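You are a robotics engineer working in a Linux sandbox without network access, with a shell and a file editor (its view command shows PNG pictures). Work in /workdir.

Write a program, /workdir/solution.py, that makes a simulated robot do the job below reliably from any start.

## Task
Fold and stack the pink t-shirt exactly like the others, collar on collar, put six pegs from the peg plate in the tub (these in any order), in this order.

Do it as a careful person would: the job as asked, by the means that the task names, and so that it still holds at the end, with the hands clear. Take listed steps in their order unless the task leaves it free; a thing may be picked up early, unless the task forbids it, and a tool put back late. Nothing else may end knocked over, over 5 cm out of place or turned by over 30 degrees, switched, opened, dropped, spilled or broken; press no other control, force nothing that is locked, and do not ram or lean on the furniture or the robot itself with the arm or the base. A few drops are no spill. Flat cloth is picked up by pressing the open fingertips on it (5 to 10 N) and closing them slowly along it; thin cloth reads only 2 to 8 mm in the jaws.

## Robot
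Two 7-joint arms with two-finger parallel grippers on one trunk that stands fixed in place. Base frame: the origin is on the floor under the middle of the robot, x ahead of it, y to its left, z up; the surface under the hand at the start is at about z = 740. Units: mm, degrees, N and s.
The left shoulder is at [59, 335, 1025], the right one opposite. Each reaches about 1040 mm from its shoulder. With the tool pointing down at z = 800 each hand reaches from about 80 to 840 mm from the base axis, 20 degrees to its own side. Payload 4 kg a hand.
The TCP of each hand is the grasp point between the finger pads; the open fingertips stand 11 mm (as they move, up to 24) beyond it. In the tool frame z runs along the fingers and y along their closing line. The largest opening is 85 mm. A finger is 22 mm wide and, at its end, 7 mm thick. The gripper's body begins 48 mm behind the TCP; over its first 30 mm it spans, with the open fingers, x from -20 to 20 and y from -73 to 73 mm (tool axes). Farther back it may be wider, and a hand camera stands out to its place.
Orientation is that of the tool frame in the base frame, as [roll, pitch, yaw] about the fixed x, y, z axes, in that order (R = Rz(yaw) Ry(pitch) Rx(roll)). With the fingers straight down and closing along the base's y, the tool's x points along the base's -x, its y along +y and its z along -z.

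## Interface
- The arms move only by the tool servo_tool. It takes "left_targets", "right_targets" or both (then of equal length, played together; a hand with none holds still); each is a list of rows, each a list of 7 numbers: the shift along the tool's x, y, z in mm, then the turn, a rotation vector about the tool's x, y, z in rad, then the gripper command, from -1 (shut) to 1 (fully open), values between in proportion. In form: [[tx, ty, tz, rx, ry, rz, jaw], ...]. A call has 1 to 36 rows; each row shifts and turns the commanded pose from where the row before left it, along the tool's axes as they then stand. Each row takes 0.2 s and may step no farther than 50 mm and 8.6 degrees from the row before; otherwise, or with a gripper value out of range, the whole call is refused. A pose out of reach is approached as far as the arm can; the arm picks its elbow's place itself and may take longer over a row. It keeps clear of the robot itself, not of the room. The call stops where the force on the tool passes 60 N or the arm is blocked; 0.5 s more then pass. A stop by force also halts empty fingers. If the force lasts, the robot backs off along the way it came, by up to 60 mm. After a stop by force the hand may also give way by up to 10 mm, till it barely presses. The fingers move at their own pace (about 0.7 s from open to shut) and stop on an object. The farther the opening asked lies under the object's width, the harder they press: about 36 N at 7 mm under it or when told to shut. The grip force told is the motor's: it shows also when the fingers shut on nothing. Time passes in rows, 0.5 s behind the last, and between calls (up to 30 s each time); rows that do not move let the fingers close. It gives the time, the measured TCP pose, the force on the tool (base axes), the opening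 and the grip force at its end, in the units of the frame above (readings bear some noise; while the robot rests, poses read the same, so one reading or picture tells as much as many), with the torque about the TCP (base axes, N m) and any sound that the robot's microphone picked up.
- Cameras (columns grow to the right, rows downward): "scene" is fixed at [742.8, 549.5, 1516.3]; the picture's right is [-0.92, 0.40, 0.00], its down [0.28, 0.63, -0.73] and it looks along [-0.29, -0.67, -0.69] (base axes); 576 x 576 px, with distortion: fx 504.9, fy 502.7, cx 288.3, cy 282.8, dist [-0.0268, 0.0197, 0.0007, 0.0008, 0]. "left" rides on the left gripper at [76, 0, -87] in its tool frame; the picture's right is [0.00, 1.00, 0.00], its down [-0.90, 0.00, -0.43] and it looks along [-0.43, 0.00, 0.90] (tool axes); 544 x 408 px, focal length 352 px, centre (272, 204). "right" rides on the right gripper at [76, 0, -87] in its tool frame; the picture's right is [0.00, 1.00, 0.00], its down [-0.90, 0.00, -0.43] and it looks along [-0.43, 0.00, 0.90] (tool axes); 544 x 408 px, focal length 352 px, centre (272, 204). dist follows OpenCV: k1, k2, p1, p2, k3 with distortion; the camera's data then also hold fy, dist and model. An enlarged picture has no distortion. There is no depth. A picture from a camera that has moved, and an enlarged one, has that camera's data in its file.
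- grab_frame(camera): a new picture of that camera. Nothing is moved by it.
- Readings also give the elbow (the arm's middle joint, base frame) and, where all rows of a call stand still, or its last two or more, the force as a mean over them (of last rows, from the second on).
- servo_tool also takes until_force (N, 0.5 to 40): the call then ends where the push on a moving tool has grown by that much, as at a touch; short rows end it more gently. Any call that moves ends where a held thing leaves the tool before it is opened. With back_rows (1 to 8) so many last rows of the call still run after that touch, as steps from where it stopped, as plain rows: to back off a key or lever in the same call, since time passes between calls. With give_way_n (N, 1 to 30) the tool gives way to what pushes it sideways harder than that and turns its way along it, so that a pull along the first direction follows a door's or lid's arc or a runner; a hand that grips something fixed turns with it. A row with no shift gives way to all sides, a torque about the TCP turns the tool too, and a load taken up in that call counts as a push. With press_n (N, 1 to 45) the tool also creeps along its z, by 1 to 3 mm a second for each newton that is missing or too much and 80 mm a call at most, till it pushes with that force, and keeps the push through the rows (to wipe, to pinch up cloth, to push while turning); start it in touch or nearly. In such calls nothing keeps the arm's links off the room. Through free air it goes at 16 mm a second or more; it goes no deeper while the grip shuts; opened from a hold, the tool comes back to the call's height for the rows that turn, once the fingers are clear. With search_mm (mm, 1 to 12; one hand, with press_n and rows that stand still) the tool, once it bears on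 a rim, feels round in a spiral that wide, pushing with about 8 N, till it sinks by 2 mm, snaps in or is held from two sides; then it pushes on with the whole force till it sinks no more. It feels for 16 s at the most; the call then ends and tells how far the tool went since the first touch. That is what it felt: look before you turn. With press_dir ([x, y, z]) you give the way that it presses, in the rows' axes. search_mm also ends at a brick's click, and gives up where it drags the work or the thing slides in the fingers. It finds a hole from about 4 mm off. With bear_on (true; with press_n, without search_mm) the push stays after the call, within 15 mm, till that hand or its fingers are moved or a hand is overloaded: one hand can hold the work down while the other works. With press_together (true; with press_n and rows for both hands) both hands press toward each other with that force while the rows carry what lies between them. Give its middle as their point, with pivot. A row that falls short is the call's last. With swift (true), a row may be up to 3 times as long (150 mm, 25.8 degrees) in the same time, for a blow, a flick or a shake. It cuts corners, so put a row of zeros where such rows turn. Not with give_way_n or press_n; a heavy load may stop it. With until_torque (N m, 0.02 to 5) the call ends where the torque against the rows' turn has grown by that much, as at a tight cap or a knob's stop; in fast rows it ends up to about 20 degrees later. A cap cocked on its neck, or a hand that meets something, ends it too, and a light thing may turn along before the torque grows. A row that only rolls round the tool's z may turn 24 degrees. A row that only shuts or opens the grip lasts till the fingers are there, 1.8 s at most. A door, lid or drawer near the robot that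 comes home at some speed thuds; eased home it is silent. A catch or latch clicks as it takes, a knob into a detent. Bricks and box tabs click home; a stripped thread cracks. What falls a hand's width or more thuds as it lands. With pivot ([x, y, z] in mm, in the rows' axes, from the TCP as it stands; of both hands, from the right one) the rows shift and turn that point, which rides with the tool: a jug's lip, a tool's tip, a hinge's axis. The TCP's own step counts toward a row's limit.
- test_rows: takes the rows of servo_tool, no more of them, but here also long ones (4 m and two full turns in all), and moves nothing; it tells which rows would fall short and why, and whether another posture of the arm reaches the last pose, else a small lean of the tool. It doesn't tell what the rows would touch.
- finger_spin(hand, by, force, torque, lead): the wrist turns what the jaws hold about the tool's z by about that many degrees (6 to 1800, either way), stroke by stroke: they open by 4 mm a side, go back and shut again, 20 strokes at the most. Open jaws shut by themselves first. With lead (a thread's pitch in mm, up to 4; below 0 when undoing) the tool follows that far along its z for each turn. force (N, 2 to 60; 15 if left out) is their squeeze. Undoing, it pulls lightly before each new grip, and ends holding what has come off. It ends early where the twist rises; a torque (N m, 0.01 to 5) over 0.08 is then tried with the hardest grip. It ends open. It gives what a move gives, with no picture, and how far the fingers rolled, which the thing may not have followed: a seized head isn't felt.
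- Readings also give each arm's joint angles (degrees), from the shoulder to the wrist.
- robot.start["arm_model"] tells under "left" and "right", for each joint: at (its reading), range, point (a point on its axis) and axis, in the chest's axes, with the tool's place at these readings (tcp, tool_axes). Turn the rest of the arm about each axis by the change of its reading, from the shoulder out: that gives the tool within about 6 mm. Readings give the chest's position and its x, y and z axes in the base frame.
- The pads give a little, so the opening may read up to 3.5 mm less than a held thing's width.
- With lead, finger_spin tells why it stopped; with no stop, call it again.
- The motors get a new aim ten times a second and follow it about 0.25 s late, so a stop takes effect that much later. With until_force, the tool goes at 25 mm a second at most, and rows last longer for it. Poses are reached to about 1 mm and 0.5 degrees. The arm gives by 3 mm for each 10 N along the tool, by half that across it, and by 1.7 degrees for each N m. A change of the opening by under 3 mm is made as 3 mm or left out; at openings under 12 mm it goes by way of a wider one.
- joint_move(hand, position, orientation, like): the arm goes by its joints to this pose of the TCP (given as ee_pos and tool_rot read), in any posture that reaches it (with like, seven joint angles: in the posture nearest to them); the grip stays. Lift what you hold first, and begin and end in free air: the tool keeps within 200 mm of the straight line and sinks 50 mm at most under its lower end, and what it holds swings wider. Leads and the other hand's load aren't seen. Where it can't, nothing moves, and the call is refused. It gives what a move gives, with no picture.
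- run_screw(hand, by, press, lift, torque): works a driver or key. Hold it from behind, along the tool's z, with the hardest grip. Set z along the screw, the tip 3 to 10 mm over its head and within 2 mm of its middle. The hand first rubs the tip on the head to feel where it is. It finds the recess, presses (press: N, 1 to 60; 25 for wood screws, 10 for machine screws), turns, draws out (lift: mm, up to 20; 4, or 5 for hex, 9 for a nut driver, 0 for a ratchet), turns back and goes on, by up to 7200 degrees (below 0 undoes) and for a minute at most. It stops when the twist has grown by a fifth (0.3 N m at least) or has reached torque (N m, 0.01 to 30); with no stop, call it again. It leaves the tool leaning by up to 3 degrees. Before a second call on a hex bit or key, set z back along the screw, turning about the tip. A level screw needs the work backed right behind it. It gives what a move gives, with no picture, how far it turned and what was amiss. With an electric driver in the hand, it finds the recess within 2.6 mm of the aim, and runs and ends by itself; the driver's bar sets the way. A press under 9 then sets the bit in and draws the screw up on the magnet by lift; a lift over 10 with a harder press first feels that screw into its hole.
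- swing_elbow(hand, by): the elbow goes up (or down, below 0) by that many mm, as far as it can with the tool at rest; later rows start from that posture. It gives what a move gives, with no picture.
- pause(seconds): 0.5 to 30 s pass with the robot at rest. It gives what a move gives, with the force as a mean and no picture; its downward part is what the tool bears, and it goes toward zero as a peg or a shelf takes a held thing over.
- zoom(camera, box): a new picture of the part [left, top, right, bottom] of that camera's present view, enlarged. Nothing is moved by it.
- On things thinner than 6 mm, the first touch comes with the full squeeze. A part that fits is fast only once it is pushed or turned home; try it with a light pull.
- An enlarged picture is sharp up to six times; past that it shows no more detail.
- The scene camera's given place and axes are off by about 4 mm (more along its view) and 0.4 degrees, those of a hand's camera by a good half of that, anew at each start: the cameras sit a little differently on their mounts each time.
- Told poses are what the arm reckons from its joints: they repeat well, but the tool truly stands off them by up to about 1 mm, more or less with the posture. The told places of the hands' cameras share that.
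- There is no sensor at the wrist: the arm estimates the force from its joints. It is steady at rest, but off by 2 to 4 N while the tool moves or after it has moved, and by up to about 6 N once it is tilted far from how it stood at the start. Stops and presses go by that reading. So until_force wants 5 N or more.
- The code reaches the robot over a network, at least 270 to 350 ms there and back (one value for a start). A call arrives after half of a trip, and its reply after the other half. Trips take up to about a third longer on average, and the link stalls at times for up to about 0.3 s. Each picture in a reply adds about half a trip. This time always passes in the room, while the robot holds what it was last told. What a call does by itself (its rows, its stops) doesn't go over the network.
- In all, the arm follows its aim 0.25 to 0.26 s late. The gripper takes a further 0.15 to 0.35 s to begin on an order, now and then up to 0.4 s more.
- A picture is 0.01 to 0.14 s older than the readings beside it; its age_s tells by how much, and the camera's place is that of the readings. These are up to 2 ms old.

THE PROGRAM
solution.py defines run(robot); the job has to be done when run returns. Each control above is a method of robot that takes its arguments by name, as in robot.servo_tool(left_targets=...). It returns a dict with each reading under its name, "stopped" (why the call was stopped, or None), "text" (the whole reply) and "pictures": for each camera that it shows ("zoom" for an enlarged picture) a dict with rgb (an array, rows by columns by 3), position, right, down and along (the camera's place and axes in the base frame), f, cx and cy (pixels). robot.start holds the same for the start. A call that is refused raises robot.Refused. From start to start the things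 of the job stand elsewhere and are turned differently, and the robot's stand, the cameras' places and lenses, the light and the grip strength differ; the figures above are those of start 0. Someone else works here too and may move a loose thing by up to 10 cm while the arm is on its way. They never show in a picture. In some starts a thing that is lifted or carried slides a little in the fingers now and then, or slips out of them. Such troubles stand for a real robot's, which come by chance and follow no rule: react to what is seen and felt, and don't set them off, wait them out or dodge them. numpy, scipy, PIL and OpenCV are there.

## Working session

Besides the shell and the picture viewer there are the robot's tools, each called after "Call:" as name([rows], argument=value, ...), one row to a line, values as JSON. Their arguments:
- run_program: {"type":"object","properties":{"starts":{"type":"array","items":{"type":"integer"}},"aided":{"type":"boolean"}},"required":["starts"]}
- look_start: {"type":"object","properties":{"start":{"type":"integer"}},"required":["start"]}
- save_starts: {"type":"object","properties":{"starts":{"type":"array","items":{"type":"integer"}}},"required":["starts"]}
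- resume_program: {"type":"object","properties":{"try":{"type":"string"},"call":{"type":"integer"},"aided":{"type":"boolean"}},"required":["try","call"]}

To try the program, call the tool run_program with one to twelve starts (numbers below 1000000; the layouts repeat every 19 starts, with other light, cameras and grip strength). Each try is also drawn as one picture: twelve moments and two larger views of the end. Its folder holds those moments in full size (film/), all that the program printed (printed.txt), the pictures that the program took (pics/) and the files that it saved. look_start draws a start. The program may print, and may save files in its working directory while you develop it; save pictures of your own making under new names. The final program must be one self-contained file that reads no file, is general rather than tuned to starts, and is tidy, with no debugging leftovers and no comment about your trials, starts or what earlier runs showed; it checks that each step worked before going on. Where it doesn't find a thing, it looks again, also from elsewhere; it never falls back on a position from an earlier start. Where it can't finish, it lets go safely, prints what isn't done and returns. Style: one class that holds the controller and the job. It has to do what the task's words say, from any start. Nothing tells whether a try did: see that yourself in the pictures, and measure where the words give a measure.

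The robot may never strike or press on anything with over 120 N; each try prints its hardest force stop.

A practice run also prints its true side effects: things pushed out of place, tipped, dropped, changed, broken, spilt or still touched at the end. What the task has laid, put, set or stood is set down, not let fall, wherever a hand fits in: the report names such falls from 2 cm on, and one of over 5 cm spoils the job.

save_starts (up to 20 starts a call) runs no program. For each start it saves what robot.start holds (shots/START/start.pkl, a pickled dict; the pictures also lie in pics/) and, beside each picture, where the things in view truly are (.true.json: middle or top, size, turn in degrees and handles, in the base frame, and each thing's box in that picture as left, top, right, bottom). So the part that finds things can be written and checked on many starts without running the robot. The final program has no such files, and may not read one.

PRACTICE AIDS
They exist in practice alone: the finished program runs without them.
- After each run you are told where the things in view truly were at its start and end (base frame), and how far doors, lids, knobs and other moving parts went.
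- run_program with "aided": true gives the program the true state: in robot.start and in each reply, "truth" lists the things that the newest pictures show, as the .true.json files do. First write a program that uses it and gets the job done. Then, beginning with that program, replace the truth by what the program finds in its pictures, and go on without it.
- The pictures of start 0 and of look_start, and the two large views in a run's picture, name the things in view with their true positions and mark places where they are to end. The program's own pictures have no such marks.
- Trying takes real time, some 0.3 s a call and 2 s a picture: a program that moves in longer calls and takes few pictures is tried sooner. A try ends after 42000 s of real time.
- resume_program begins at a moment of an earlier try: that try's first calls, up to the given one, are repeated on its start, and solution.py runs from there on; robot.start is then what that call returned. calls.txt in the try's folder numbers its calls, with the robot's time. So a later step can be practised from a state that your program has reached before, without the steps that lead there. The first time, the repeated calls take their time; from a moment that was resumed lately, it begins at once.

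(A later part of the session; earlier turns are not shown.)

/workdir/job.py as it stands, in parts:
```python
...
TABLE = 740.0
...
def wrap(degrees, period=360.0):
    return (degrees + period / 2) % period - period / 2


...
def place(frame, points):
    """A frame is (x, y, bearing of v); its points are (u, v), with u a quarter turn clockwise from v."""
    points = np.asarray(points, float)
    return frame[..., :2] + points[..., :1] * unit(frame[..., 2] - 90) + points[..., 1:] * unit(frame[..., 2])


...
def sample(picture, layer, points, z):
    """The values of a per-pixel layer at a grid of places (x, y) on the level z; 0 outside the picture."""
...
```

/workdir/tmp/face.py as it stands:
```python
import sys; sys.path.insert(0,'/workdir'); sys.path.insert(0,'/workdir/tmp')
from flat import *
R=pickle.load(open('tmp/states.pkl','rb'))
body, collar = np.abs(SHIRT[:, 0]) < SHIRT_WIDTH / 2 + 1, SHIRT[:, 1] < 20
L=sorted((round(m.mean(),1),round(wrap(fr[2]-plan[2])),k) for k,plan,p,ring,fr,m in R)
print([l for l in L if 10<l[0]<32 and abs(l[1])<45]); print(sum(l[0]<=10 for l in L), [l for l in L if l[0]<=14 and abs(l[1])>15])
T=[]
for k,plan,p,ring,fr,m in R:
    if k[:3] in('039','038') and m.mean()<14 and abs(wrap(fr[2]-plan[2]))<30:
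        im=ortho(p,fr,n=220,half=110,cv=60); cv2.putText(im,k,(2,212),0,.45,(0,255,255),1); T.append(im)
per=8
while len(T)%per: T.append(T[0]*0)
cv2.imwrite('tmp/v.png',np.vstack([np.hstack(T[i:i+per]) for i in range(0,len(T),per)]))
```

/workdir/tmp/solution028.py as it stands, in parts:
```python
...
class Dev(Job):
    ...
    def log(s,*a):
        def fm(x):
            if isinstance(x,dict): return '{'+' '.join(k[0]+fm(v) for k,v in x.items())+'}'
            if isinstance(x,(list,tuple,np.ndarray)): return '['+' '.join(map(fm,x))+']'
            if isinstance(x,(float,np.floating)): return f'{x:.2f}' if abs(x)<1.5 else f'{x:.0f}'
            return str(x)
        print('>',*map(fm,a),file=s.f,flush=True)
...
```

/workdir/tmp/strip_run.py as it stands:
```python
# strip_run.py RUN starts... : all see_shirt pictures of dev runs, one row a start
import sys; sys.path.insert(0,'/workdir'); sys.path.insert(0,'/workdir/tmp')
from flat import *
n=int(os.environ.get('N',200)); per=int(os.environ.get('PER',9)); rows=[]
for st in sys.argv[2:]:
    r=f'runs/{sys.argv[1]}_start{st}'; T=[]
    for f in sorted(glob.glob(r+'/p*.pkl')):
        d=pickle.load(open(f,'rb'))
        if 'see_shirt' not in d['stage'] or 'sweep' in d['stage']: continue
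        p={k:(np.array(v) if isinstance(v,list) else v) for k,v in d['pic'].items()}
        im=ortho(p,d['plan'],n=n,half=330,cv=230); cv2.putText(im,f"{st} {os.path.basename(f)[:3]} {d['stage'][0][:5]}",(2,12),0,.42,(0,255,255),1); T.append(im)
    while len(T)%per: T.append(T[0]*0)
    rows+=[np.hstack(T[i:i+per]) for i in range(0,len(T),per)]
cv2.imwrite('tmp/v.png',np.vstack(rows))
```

View /workdir/tmp/tubs.png

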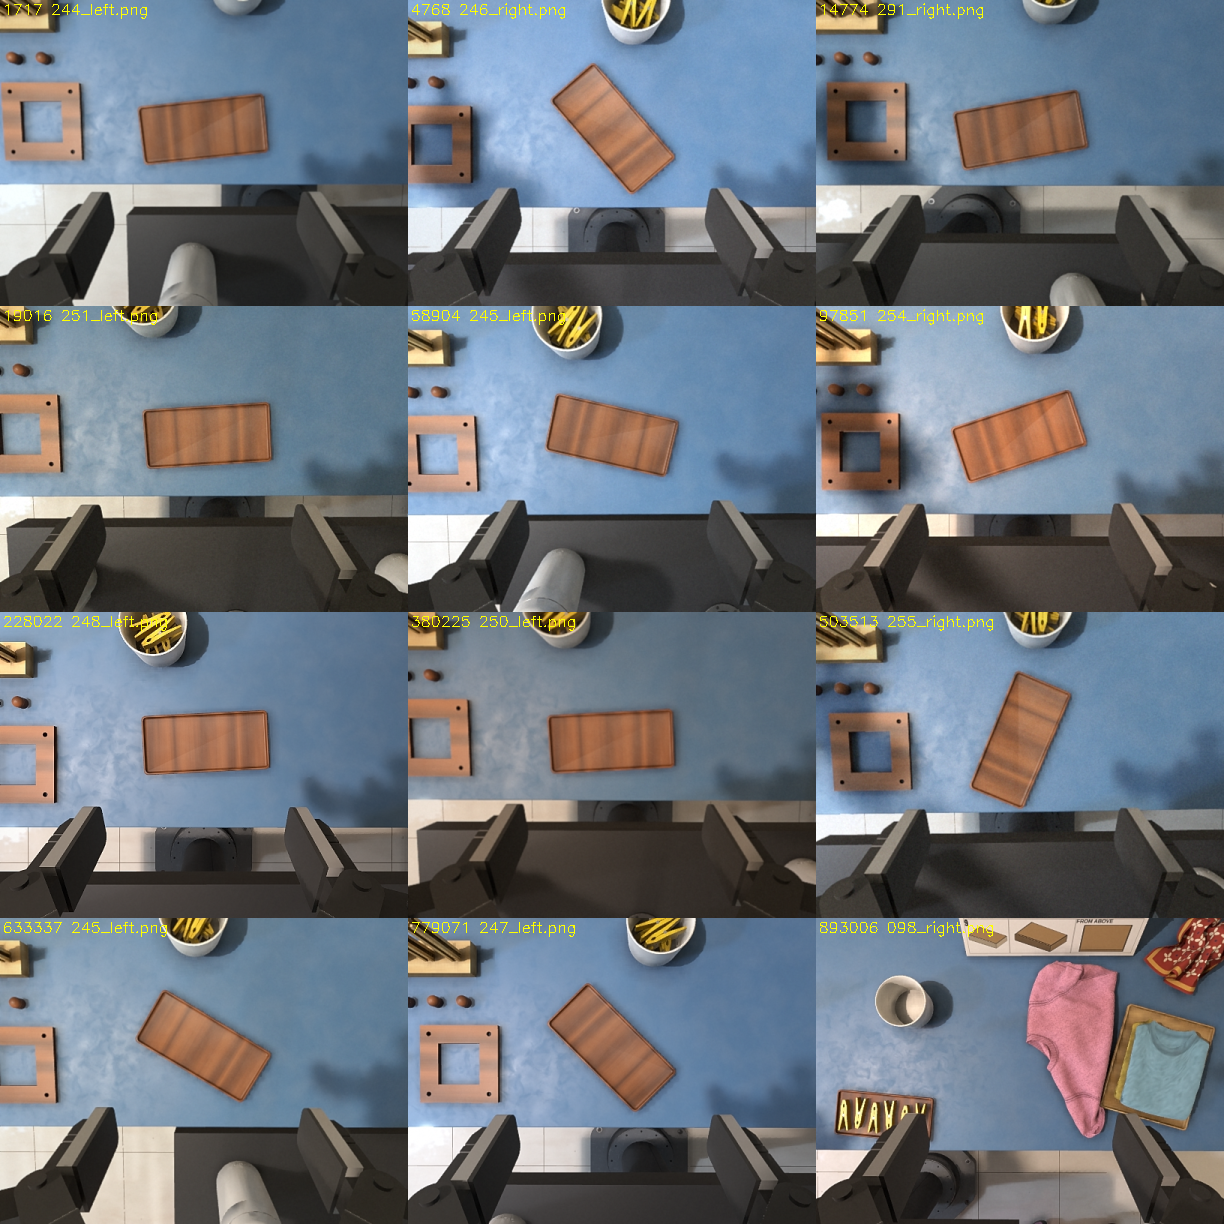

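```bash
cd /workdir; cat devjob.py; cat tmp/flat.py; python3 tmp/face.py | cut -c1-1500
```

```text
import os,re,time,pickle,traceback,sys,numpy as np,cv2
from job import *
import job
class Spy:
    def __init__(s,robot,d): s.r=robot; s.d=d; s.Refused=robot.Refused; s.start=robot.start
    def __getattr__(s,n):
        def call(**k):
            try: r=getattr(s.r,n)(**k)
            except s.Refused as e: s.d.log('REFUSED',n,str(e)[:200]); raise
            s.d.after(n,k,r); return r
        return call
def stage():
    f=sys._getframe(); names=[]
    while f:
        if f.f_code.co_filename.endswith('job.py') and 'devjob' not in f.f_code.co_filename: names.append(f.f_code.co_name)
        f=f.f_back
    return [n for n in names[::-1] if n not in('run','do_shirt','move','picture','view_patch','view','retry','<lambda>','flatten','fold_sides','<listcomp>','<dictcomp>')]
class Dev(Job):
    def __init__(s,robot,K=None):
        s.t0=time.time(); s.f=open('log.txt','a'); s.start=int(re.search(r'start(\d+)',os.getcwd()).group(1)); s.np=0; s.nc=0; s.truth={}; s.raw=robot
        Job.__init__(s,Spy(robot,s))
    def log(s,*a):
        def fm(x):
            if isinstance(x,dict): return '{'+' '.join(k[0]+fm(v) for k,v in x.items())+'}'
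            if isinstance(x,(list,tuple,np.ndarray)): return '['+' '.join(map(fm,x))+']'
            if isinstance(x,(float,np.floating)): return f'{x:.2f}' if abs(x)<1.5 else f'{x:.0f}'
            return str(x)
        print('>',*map(fm,a),file=s.f,flush=True)
    def after(s,n,k,l):
        s.nc+=1; st=stage(); i=lambda v:' '.join(str(int(round(x))) for x in v)
        for t in l.get('truth') or []: s.truth[t['name']]=t
        if n in('grab_frame','zoom'):
            p=next(iter(l['pictures'].values())); name=f'p{s.np:02d}_{st[0] if st else "dev"}'; s.np+=1
            pickle.dump({'pic':p,'truth':l.get('truth'),'plan':s.plan,'pile':s.pile,'frame':s.frame,'stage':st},open(name+'.pkl','wb'))
            t=s.truth.get('pink t-shirt'); print(f'{s.nc:3d} PIC',name,('C '+', '.join(i(c) for c in t['own_corners']+[t['neck'],t['centre']])+f" top{t['top_z']:.0f} open{t['lies_open']}") if t and 'peg' not in name else '',file=s.f,flush=True); return
        msg=[(l['stopped'] or '')[:100]]+[k[:12]+':'+str(v)[:140] for k,v in l.items() if 'out of reach' in k or 'sound' in k]
        hs=[h for h in HANDS if h+'_targets' in k or k.get('hand')==h] or HANDS
        print(f"{s.nc:3d} {time.time()-s.t0:4.0f} t{l['time_s']:5.1f} {n[:2]} {'.'.join(x[:9] for x in st):20}",*(f"|{h[0]} {i(l[h+'_ee_pos'])} F {i(l[h+'_contact_force'])} o{l[h+'_opening']:.1f} J {i(l[h+'_joint angles'][::2])}" for h in hs),*msg,file=s.f,flush=True)
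    def release(s):
        print('RELEASE',traceback.format_exc()[-700:],file=s.f,flush=True); Job.release(s)
    def peek(s,X,half=170):
        from vis import project
        p=s.raw.start['pictures'].get('scene') or s.raw.grab_frame(camera='scene')['pictures']['scene']; c=project(p,np.array(X,float)); r=half*p['f']/norm(np.array(X)-p['position'])
        if np.isfinite(c).all():
            c=np.clip(c,r,575-r); s.robot.zoom(camera='scene',box=[int(v) for v in (c[0]-r,c[1]-r,c[0]+r,c[1]+r)])
    def peek_hang(s):
        t=(s.tip('left')+s.tip('right'))/2; s.peek(t-(0,0,100),220)
def guard(fn,K=lambda start:{},cls=Dev):
    def run(robot):
        d=cls(robot); job.__dict__.update(K(d.start)); d.log('K',{})
        print(K(d.start),file=d.f)
        try: fn(d)
        except Exception: print(traceback.format_exc(),file=d.f,flush=True); print('EXC')
    return run
def restore(d,folder):
    """dev only: rebuild what the survey of an earlier try found"""
    import glob
    D=[pickle.load(open(f,'rb')) for f in sorted(glob.glob(f'/workdir/runs/{folder}/p*survey.pkl'))]
    for x in D: d.chart(x['pic'])
    L=pickle.load(open(sorted(glob.glob(f'/workdir/runs/{folder}/p*see_shirt.pkl'))[0],'rb'))
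    d.plan,d.pile=L['plan'],L['pile']; d.folder=d.best_hand(*(d.spot(u,v) for u in(-150,150) for v in(100,400)))
def restore_at(d,folder,name):
    restore(d,folder); L=pickle.load(open(f'/workdir/runs/{folder}/{name}.pkl','rb')); d.pile,d.frame=L['pile'],L['frame']; return L
def restore_pics(d,folder,survey,flat,pile):
    """dev only: rebuild the state of a run of the final file from its pics (numbers)"""
    import glob
    from vis import loadpic
    def L(n):
        p=loadpic(glob.glob(f'/workdir/runs/{folder}/pics/{n:03d}_*.json')[0][:-5]); return {k:(np.array(v) if isinstance(v,list) else v) for k,v in p.items()}
    for n in survey: d.chart(L(n))
    d.plan_spread(); d.frame=fit_shirt(find_pink(L(flat),TABLE+6))[0]
    d.pile=find_pile(L(pile))[0]; d.tray=find_tray(L(pile),d.pile); return L
# ortho views of the flatten stages with the pinch places
import sys; sys.path.insert(0,'/workdir'); sys.path.insert(0,'/workdir/tmp')
from replay import *
import os
N=int(os.environ.get('N',300))
def ortho(p,frame,n=N,half=330,cv=200):
    g=np.stack(np.meshgrid(np.linspace(half,-half,n),np.linspace(cv-half,cv+half,n)),-1)
    pts=place(frame,g)
    return np.dstack([sample(p,p['rgb'][...,c],pts,TABLE+6) for c in (2,1,0)]).astype(np.uint8).copy()
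def px(frame,xy,n=N,half=330,cv=200):
    u,v=local(frame,xy[:2]); return int((half-u)/(2*half)*n),int((v-cv+half)/(2*half)*n)
class F(Rep):
    def __init__(s,r): Rep.__init__(s,r); s.st=[]
    def view_patch(s,o=85):
        s.pic=Rep.view_patch(s,o); return s.pic
    def see_shirt(s):
        Rep.see_shirt(s); s.st.append([s.pic,s.ring,[]])
    def pinch(s,grips,**k):
        Rep.pinch(s,grips,**k); s.st[-1][2]+=[(g[0],s.tip(h)) for h,g in grips.items()]
if __name__=='__main__':
    tiles=[]; data={}
    for st,r in runs(sys.argv[1],sys.argv[3:]):
        j=F(r)
        try: j.survey(); j.flatten()
        except (Stop,Mishap) as e: pass
        data[st]=(j.plan,j.st)
        print(st,int(st)%19,j.plan.round(),[np.round(l[2:],1).tolist() for l in j.L if l[0]=='fit'])
        for k in map(int,sys.argv[2].split(',')):
            p,ring,pin=j.st[min(k,len(j.st)-1)]
            im=ortho(p,j.plan)
            for a,b in pin:
                cv2.circle(im,px(j.plan,a),3,(0,255,0),1); cv2.circle(im,px(j.plan,b),2,(0,0,0),-1)
            cv2.putText(im,f'{st} L{int(st)%19} s{k}',(2,14),0,.5,(0,255,255),1); tiles.append(im)
    pickle.dump(data,open(f'tmp/flat_{sys.argv[1]}.pkl','wb'))
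    per=int(os.environ.get('PER',6))
    while len(tiles)%per: tiles.append(tiles[0]*0)
    cv2.imwrite('tmp/v.png',np.vstack([np.hstack(tiles[i:i+per]) for i in range(0,len(tiles),per)]))
[(np.float64(10.2), -2, '020_239_4'), (np.float64(10.2), 4, '025_291_2'), (np.float64(10.4), -3, '017_204_2'), (np.float64(10.4), 1, '016_18_2'), (np.float64(10.6), -1, '019_214_2'), (np.float64(11.5), 1, '016_15_2'), (np.float64(12.0), -1, '019_213_2'), (np.float64(12.3), 4, '025_272_2'), (np.float64(13.0), -1, '020_253_2'), (np.float64(13.4), -2, '019_220_2'), (np.float64(13.5), -2, '019_220_3'), (np.float64(13.5), -2, '025_277_2'), (np.float64(14.2), 7, '025_272_4'), (np.float64(14.6), -1, '016_5_2'), (np.float64(15.3), 1, '025_291_4'), (np.float64(15.8), 3, '025_272_8'), (np.float64(15.8), 5, '025_272_6'), (np.float64(16.2), -3, '016_2_2'), (np.float64(17.4), 2, '016_0_2'), (np.float64(17.8), -2, '025_296_2'), (np.float64(18.2), 2, '016_3_2'), (np.float64(18.5), 2, '020_239_2'), (np.float64(20.2), -3, '039_409_p12'), (np.float64(27.8), -1, '013_1_1'), (np.float64(30.3), 6, '025_281_1'), (np.float64(30.6), -2, '016_10_1'), (np.float64(31.1), 2, '013_10_1'), (np.float64(31.5), -17, '025_277_1'), (np.float64(31.5), -7, '019_214_1'), (np.float64(31.7), -16, '028_313_1'), (np.float64(31.8), -10, '013_4_1')]
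96 [(np.float64(10.4), -179, '025_296_1'), (np.float64(11.9), -174, '020_239_1')]
```

View /workdir/tmp/v.png

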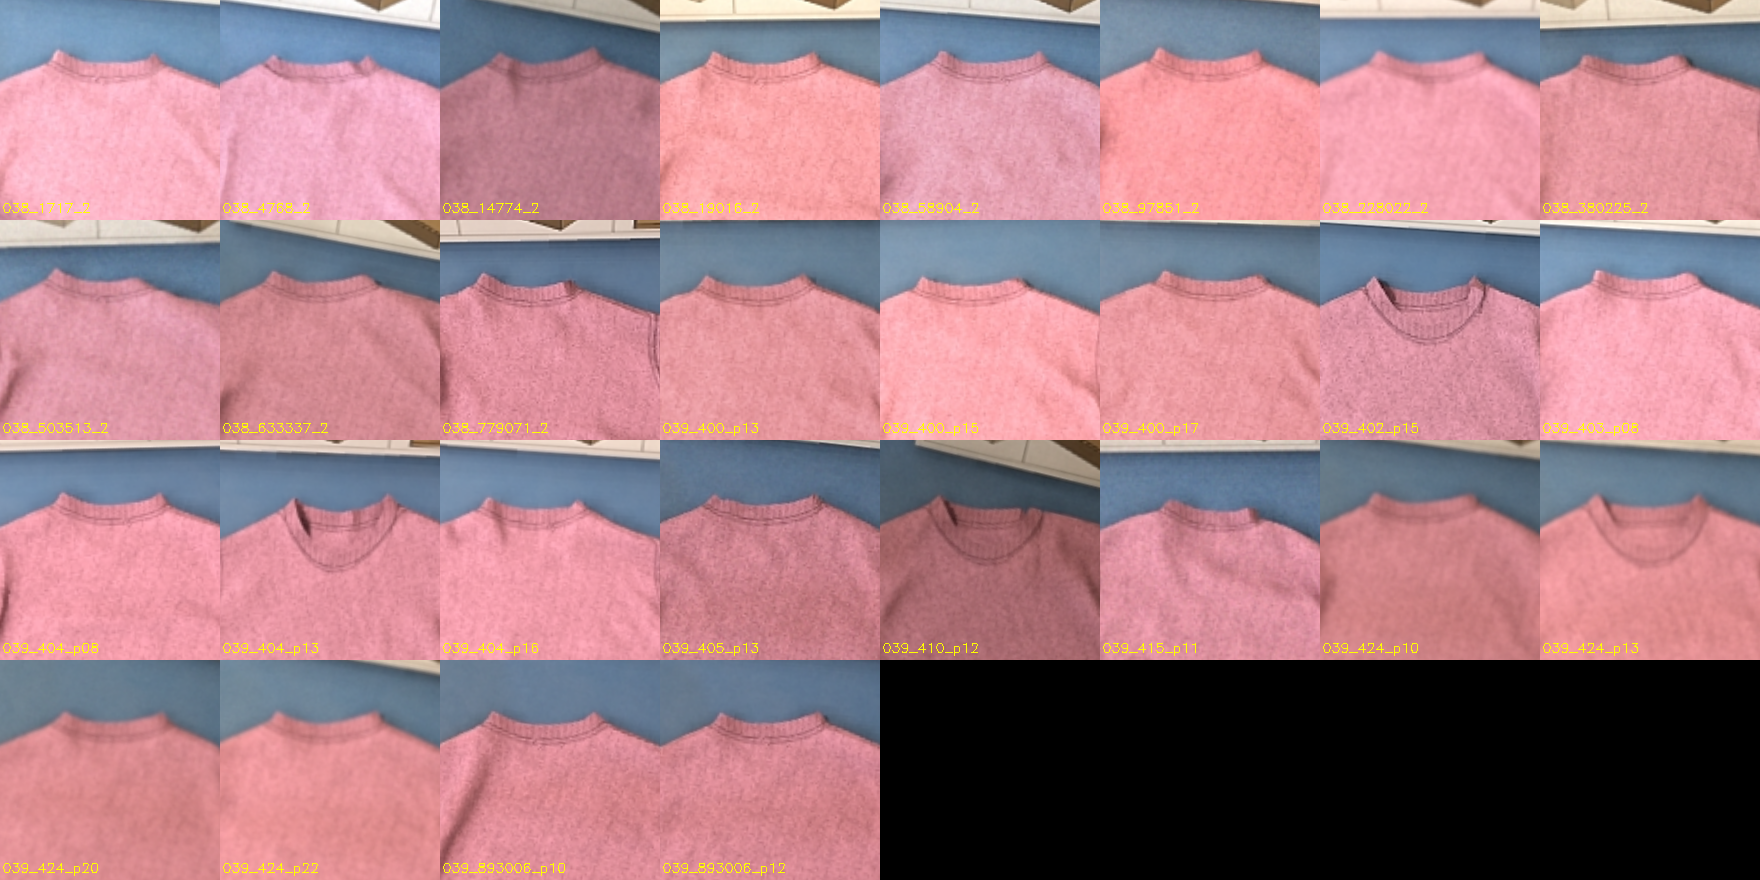

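```bash
cd /workdir; cat > tmp/face2.py <<'EOF'
import sys; sys.path.insert(0,'/workdir'); sys.path.insert(0,'/workdir/tmp')
from flat import *
R=pickle.load(open('tmp/states.pkl','rb'))
FR={'039_402_p15','039_404_p13','039_410_p12','039_424_p13'}
def score(p,fr,sv=3.0,su=4.0,W=40,k=0.0135,q=25):
    u,v=np.meshgrid(np.arange(-W,W+1,2.0),np.arange(35,90,1.0))
    shade=np.log(p['rgb'][...,1]+4.0)
    best=-9
    for du in range(-10,11,5):
        g=np.dstack([u+du,v-k*u**2])
        im=sample(p,shade,place(fr,g),TABLE+6)
        ridge=ndimage.gaussian_filter(im,(sv,su/2),order=(2,0),mode='nearest')*sv**2
        line=np.percentile(ridge,q,axis=1) if q else ridge.mean(1)
        best=max(best,line[17:42].max())
    return best
S=[(k,p,fr) for k,plan,p,ring,fr,m in R if m.mean()<22 and abs(wrap(fr[2]-plan[2]))<30]
print(len(S))
for sv in (2.,3.,4.):
  for W in (30,40):
    for kk in (0.010,0.0135):
      for q in (0,25,50):
        f=[score(p,fr,sv,4,W,kk,q) for k,p,fr in S if k in FR]; b=sorted([(score(p,fr,sv,4,W,kk,q),k) for k,p,fr in S if k not in FR])[::-1]
        print(sv,W,kk,q,np.round(np.array(f)*1e3,1),[(round(x*1e3,1),k) for x,k in b[:3]], round(min(f)/b[0][0],2))
EOF
python3 tmp/face2.py | sed 's/np.float[0-9]*//g'
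```

```text
119
2.0 30 0.01 0 [62.9 41.  44.7 30.1] [((23.5), '016_2_2'), ((12.7), '017_205_2'), ((9.7), '025_302_2')] 1.28
2.0 30 0.01 25 [54.7 34.2 43.8 24.6] [((16.2), '016_2_2'), ((7.0), '028_313_2'), ((7.0), '038_380225_2')] 1.52
2.0 30 0.01 50 [62.3 40.4 46.7 26.7] [((26.2), '016_2_2'), ((13.5), '017_205_2'), ((13.3), '017_199_2')] 1.02
2.0 30 0.0135 0 [46.9 38.  39.2 25.4] [((18.8), '016_2_2'), ((13.3), '017_205_2'), ((10.7), '017_199_2')] 1.35
2.0 30 0.0135 25 [40.2 32.  33.4 21.8] [((11.5), '016_2_2'), ((10.1), '017_205_2'), ((7.0), '025_302_2')] 1.9
2.0 30 0.0135 50 [50.6 34.  47.4 25.7] [((26.0), '016_2_2'), ((14.0), '017_205_2'), ((12.8), '017_199_2')] 0.99
2.0 40 0.01 0 [59.7 32.  41.4 29.4] [((16.6), '016_2_2'), ((10.4), '017_205_2'), ((9.4), '025_302_2')] 1.78
2.0 40 0.01 25 [50.  28.3 43.2 24.5] [((11.0), '016_2_2'), ((6.6), '017_205_2'), ((5.9), '025_302_2')] 2.23
2.0 40 0.01 50 [62.3 35.8 46.7 26.7] [((19.5), '016_2_2'), ((11.4), '017_205_2'), ((8.8), '028_313_2')] 1.37
2.0 40 0.0135 0 [41.2 30.6 34.9 27.2] [((17.2), '016_2_2'), ((9.3), '017_205_2'), ((8.8), '017_199_2')] 1.58
2.0 40 0.0135 25 [30.2 25.8 31.5 20.9] [((7.7), '016_2_2'), ((7.7), '017_205_2'), ((5.5), '019_224_2')] 2.7
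2.0 40 0.0135 50 [47.2 33.6 47.4 27.5] [((22.7), '016_2_2'), ((12.1), '017_205_2'), ((10.7), '017_199_2')] 1.21
3.0 30 0.01 0 [56.6 42.9 44.3 41.6] [((24.9), '016_2_2'), ((16.0), '017_205_2'), ((10.4), '020_253_4')] 1.67
3.0 30 0.01 25 [41.1 26.2 41.  34.8] [((19.0), '016_2_2'), ((12.9), '017_205_2'), ((7.9), '020_253_4')] 1.38
3.0 30 0.01 50 [54.1 43.9 44.  39.8] [((25.5), '016_2_2'), ((17.7), '017_205_2'), ((13.9), '017_199_2')] 1.56
3.0 30 0.0135 0 [53.7 39.7 45.8 41.9] [((20.2), '016_2_2'), ((16.2), '017_205_2'), ((10.9), '020_253_4')] 1.96
3.0 30 0.0135 25 [38.2 25.5 40.1 34.7] [((15.4), '016_2_2'), ((14.1), '017_205_2'), ((9.3), '020_253_4')] 1.65
3.0 30 0.0135 50 [50.  39.9 44.2 40.9] [((21.1), '016_2_2'), ((18.5), '017_205_2'), ((12.1), '017_199_2')] 1.89
3.0 40 0.01 0 [58.6 33.2 43.4 40.6] [((18.7), '016_2_2'), ((11.9), '017_205_2'), ((10.0), '020_253_4')] 1.77
3.0 40 0.01 25 [41.  25.7 39.9 32.1] [((14.9), '016_2_2'), ((8.3), '017_205_2'), ((7.8), '020_253_4')] 1.73
3.0 40 0.01 50 [57.3 37.  44.  39. ] [((24.7), '016_2_2'), ((16.2), '017_205_2'), ((9.3), '020_253_4')] 1.49
3.0 40 0.0135 0 [55.3 35.7 46.9 43.6] [((14.9), '016_2_2'), ((10.7), '017_205_2'), ((8.9), '017_199_2')] 2.4
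3.0 40 0.0135 25 [37.  25.2 38.8 35.7] [((10.5), '016_2_2'), ((8.4), '017_205_2'), ((6.3), '020_253_4')] 2.39
3.0 40 0.0135 50 [53.6 34.4 44.1 43.8] [((18.2), '016_2_2'), ((17.0), '017_205_2'), ((10.0), '020_253_4')] 1.89
4.0 30 0.01 0 [61.  46.3 50.8 48.5] [((28.0), '016_2_2'), ((17.1), '017_205_2'), ((14.1), '039_415_p11')] 1.66
4.0 30 0.01 25 [47.7 29.6 45.9 42. ] [((20.3), '016_2_2'), ((14.4), '017_205_2'), ((10.9), '020_253_4')] 1.45
4.0 30 0.01 50 [61.4 44.1 54.1 49.4] [((31.5), '016_2_2'), ((17.5), '017_205_2'), ((14.9), '039_415_p11')] 1.4
4.0 30 0.0135 0 [61.3 43.5 53.7 49.3] [((24.0), '016_2_2'), ((17.0), '017_205_2'), ((14.6), '039_415_p11')] 1.81
4.0 30 0.0135 25 [48.  29.5 48.9 42.1] [((14.0), '017_205_2'), ((13.0), '016_2_2'), ((9.6), '020_253_4')] 2.11
4.0 30 0.0135 50 [65.7 46.2 55.2 50. ] [((27.5), '016_2_2'), ((20.9), '017_205_2'), ((14.6), '039_415_p11')] 1.68
4.0 40 0.01 0 [60.3 35.5 46.1 46. ] [((21.2), '016_2_2'), ((12.4), '017_205_2'), ((10.0), '039_415_p11')] 1.68
4.0 40 0.01 25 [47.  28.3 42.3 39.6] [((13.2), '016_2_2'), ((7.4), '017_205_2'), ((6.9), '020_253_4')] 2.15
4.0 40 0.01 50 [58.3 42.9 53.2 45.4] [((27.8), '016_2_2'), ((17.5), '017_205_2'), ((12.0), '020_253_4')] 1.54
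4.0 40 0.0135 0 [64.7 40.8 54.1 50.5] [((16.1), '016_2_2'), ((11.5), '039_415_p11'), ((10.7), '017_205_2')] 2.53
4.0 40 0.0135 25 [51.7 28.8 47.4 42.4] [((6.9), '017_205_2'), ((6.4), '028_316_2'), ((6.3), '016_2_2')] 4.15
4.0 40 0.0135 50 [64.4 43.8 54.5 52.6] [((19.8), '016_2_2'), ((17.4), '017_205_2'), ((12.4), '020_253_2')] 2.21
```

```bash
cd /workdir; N=200 PER=9 python3 tmp/strip_run.py 039 401 409 429 410 402 405; for s in 401 409 429; do echo == $s; grep -E '^> (hem|fit|INJ|DONE|touch|spread)|Mishap:|Miss:' runs/039_start$s/log.txt | cut -c1-120; done
```

```text
== 401
> touch {l[34 0.00 0.00] r[-36 0.00 -0.00]} 12
> INJECT right
> spread 276 [-0.90 -1.10 -1.10] [0.70 -0.70 -0.80]
> hem 0 [[1 0.55]] 66 5
> touch {l[14 0.00 0.00] r[-10 0.00 -0.00]} 8
> spread 400 [-0.80 -3 0.00] [0.50 0.90 -2]
> hem 1 [[1 0.20]] 88 12
> touch {l[-144 -0.00 -0.00] r[83 0.00 0.00]} 16
job.Mishap: a place was out of reach
> hem 2 [[1 0.55] [0.20 -1]] 5 0.64
> touch {l[-148 -0.00 -0.00] r[-80 0.00 -0.00]} 15
job.Mishap: a place was out of reach
> hem 3 [[1 0.55] [0.20 -1]] 19 5
> touch {l[-147 -0.00 -0.00] r[-86 0.00 -0.00]} 16
job.Mishap: a place was out of reach
> hem 4 [[1 0.55] [0.20 -1]] 19 6
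> touch {l[-153 -0.00 -0.00] r[-81 0.00 -0.00]} 16
job.Mishap: a place was out of reach
> hem 5 [[1 0.55] [0.20 -1]] 90 12
> touch {l[-143 -0.00 -0.00] r[78 0.00 0.00]} 15
> spread 389 [-2 -6 -0.90] [1.30 4 -1.10]
> hem 6 [[1 0.55] [0.20 -1]] 135 11
job.Mishap: the shirt's sleeves were not found
== 409
> touch {l[43 0.00 0.00] r[-12 0.00 -0.00]} 12
> spread 400 [-2 -2 -1.30] [-0.60 1.30 -0.10]
> hem 0 [[1 0.55]] 312 6
> touch {l[-33 0.00 -0.00] r[57 0.00 0.00]} 23
> INJECT right
> spread 284 [1.00 1.30 -2] [-1.00 2 0.10]
> fit [-284 -300 -121] 77 70 161
> touch {l[-4 0.00 -0.00] r[37 0.00 0.00]} 0.61
> spread 326 [-0.30 -5 0.30] [-0.50 7 -0.80]
> hem 0 [[1 -0.20]] 266 20
> touch {l[8 -24 -3] r[0.50 16 0.14]} 60
> spread 348 [-1.00 -0.70 -2] [-2 1.30 -0.40]
> hem 1 [[1 0.20]] 240 11
> touch {l[-53 0.00 -0.00] r[124 -9 13]} 34
> spread 400 [-1.10 -1.00 -0.40] [-1.20 2 -1.00]
> hem 2 [[0.20 -1] [1 0.55]] 60 4
> touch {l[-134 -25 -26] r[87 0.00 0.00]} 31
> spread 280 [1.20 -4 -0.50] [-0.50 7 -2]
> hem 3 [[1 0.55] [0.20 -1]] 350 49
> touch {l[24 -22 -10] r[8 0.00 0.00]} 20
> spread 400 [-1.10 0.30 -2] [-0.90 2 -0.20]
> hem 4 [[1 0.20]] 228 14
> touch {l[-48 0.00 -0.00] r[-19 0.00 -0.00]} 52
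> spread 387 [1.40 -5 -1.30] [-1.30 8 1.00]
> hem 5 [[0.20 -1] [1 0.55]] 230 7
> touch {l[-72 0.00 -0.00] r[145 -0.00 0.00]} 14
> spread 400 [0.20 0.60 -1.20] [3 0.90 -0.60]
> hem 6 [[0.20 -1] [1 0.55]] 53 3
job.Mishap: the shirt's sleeves were not found
== 429
> touch {l[-88 1.32 -48] r[-24 0.00 -0.00]} 59
> spread 387 [1.00 -6 1.40] [-2 6 -0.60]
> hem 0 [[1 0.55]] 304 7
> touch {l[-29 26 -15] r[-119 -0.00 -0.00]} 30
> INJECT left
> spread 284 [-1.40 -0.10 1.40] [-0.90 -0.60 0.30]
> fit [-186 -245 -107] 83 101 104
> touch {l[-39 42 -34] r[38 0.00 0.00]} 66
> spread 284 [-0.20 -5 1.30] [-1.40 5 2]
> hem 0 [[1 -0.20]] 178 34
> touch {l[-122 -16 -25] r[25 0.00 0.00]} 44
> spread 400 [-0.50 -0.90 0.90] [-1.20 -0.20 2]
> hem 1 [[1 0.20]] 8 1.04
> touch {l[-66 20 -44] r[-23 0.00 -0.00]} 27
> spread 386 [2 -7 0.90] [-3 7 0.60]
> hem 2 [[0.20 -1] [1 0.55]] 376 37
> touch {l[-20 23 -8] r[15 0.00 0.00]} 124
> spread 400 [-0.30 -4 0.90] [-2 2 0.20]
> hem 3 [[1 0.20]] 321 32
> touch {l[-55 31 -44] r[-30 0.00 -0.00]} 30
> spread 292 [1.00 -5 2] [-2 5 0.40]
job.Mishap: the pink shirt was not found
```

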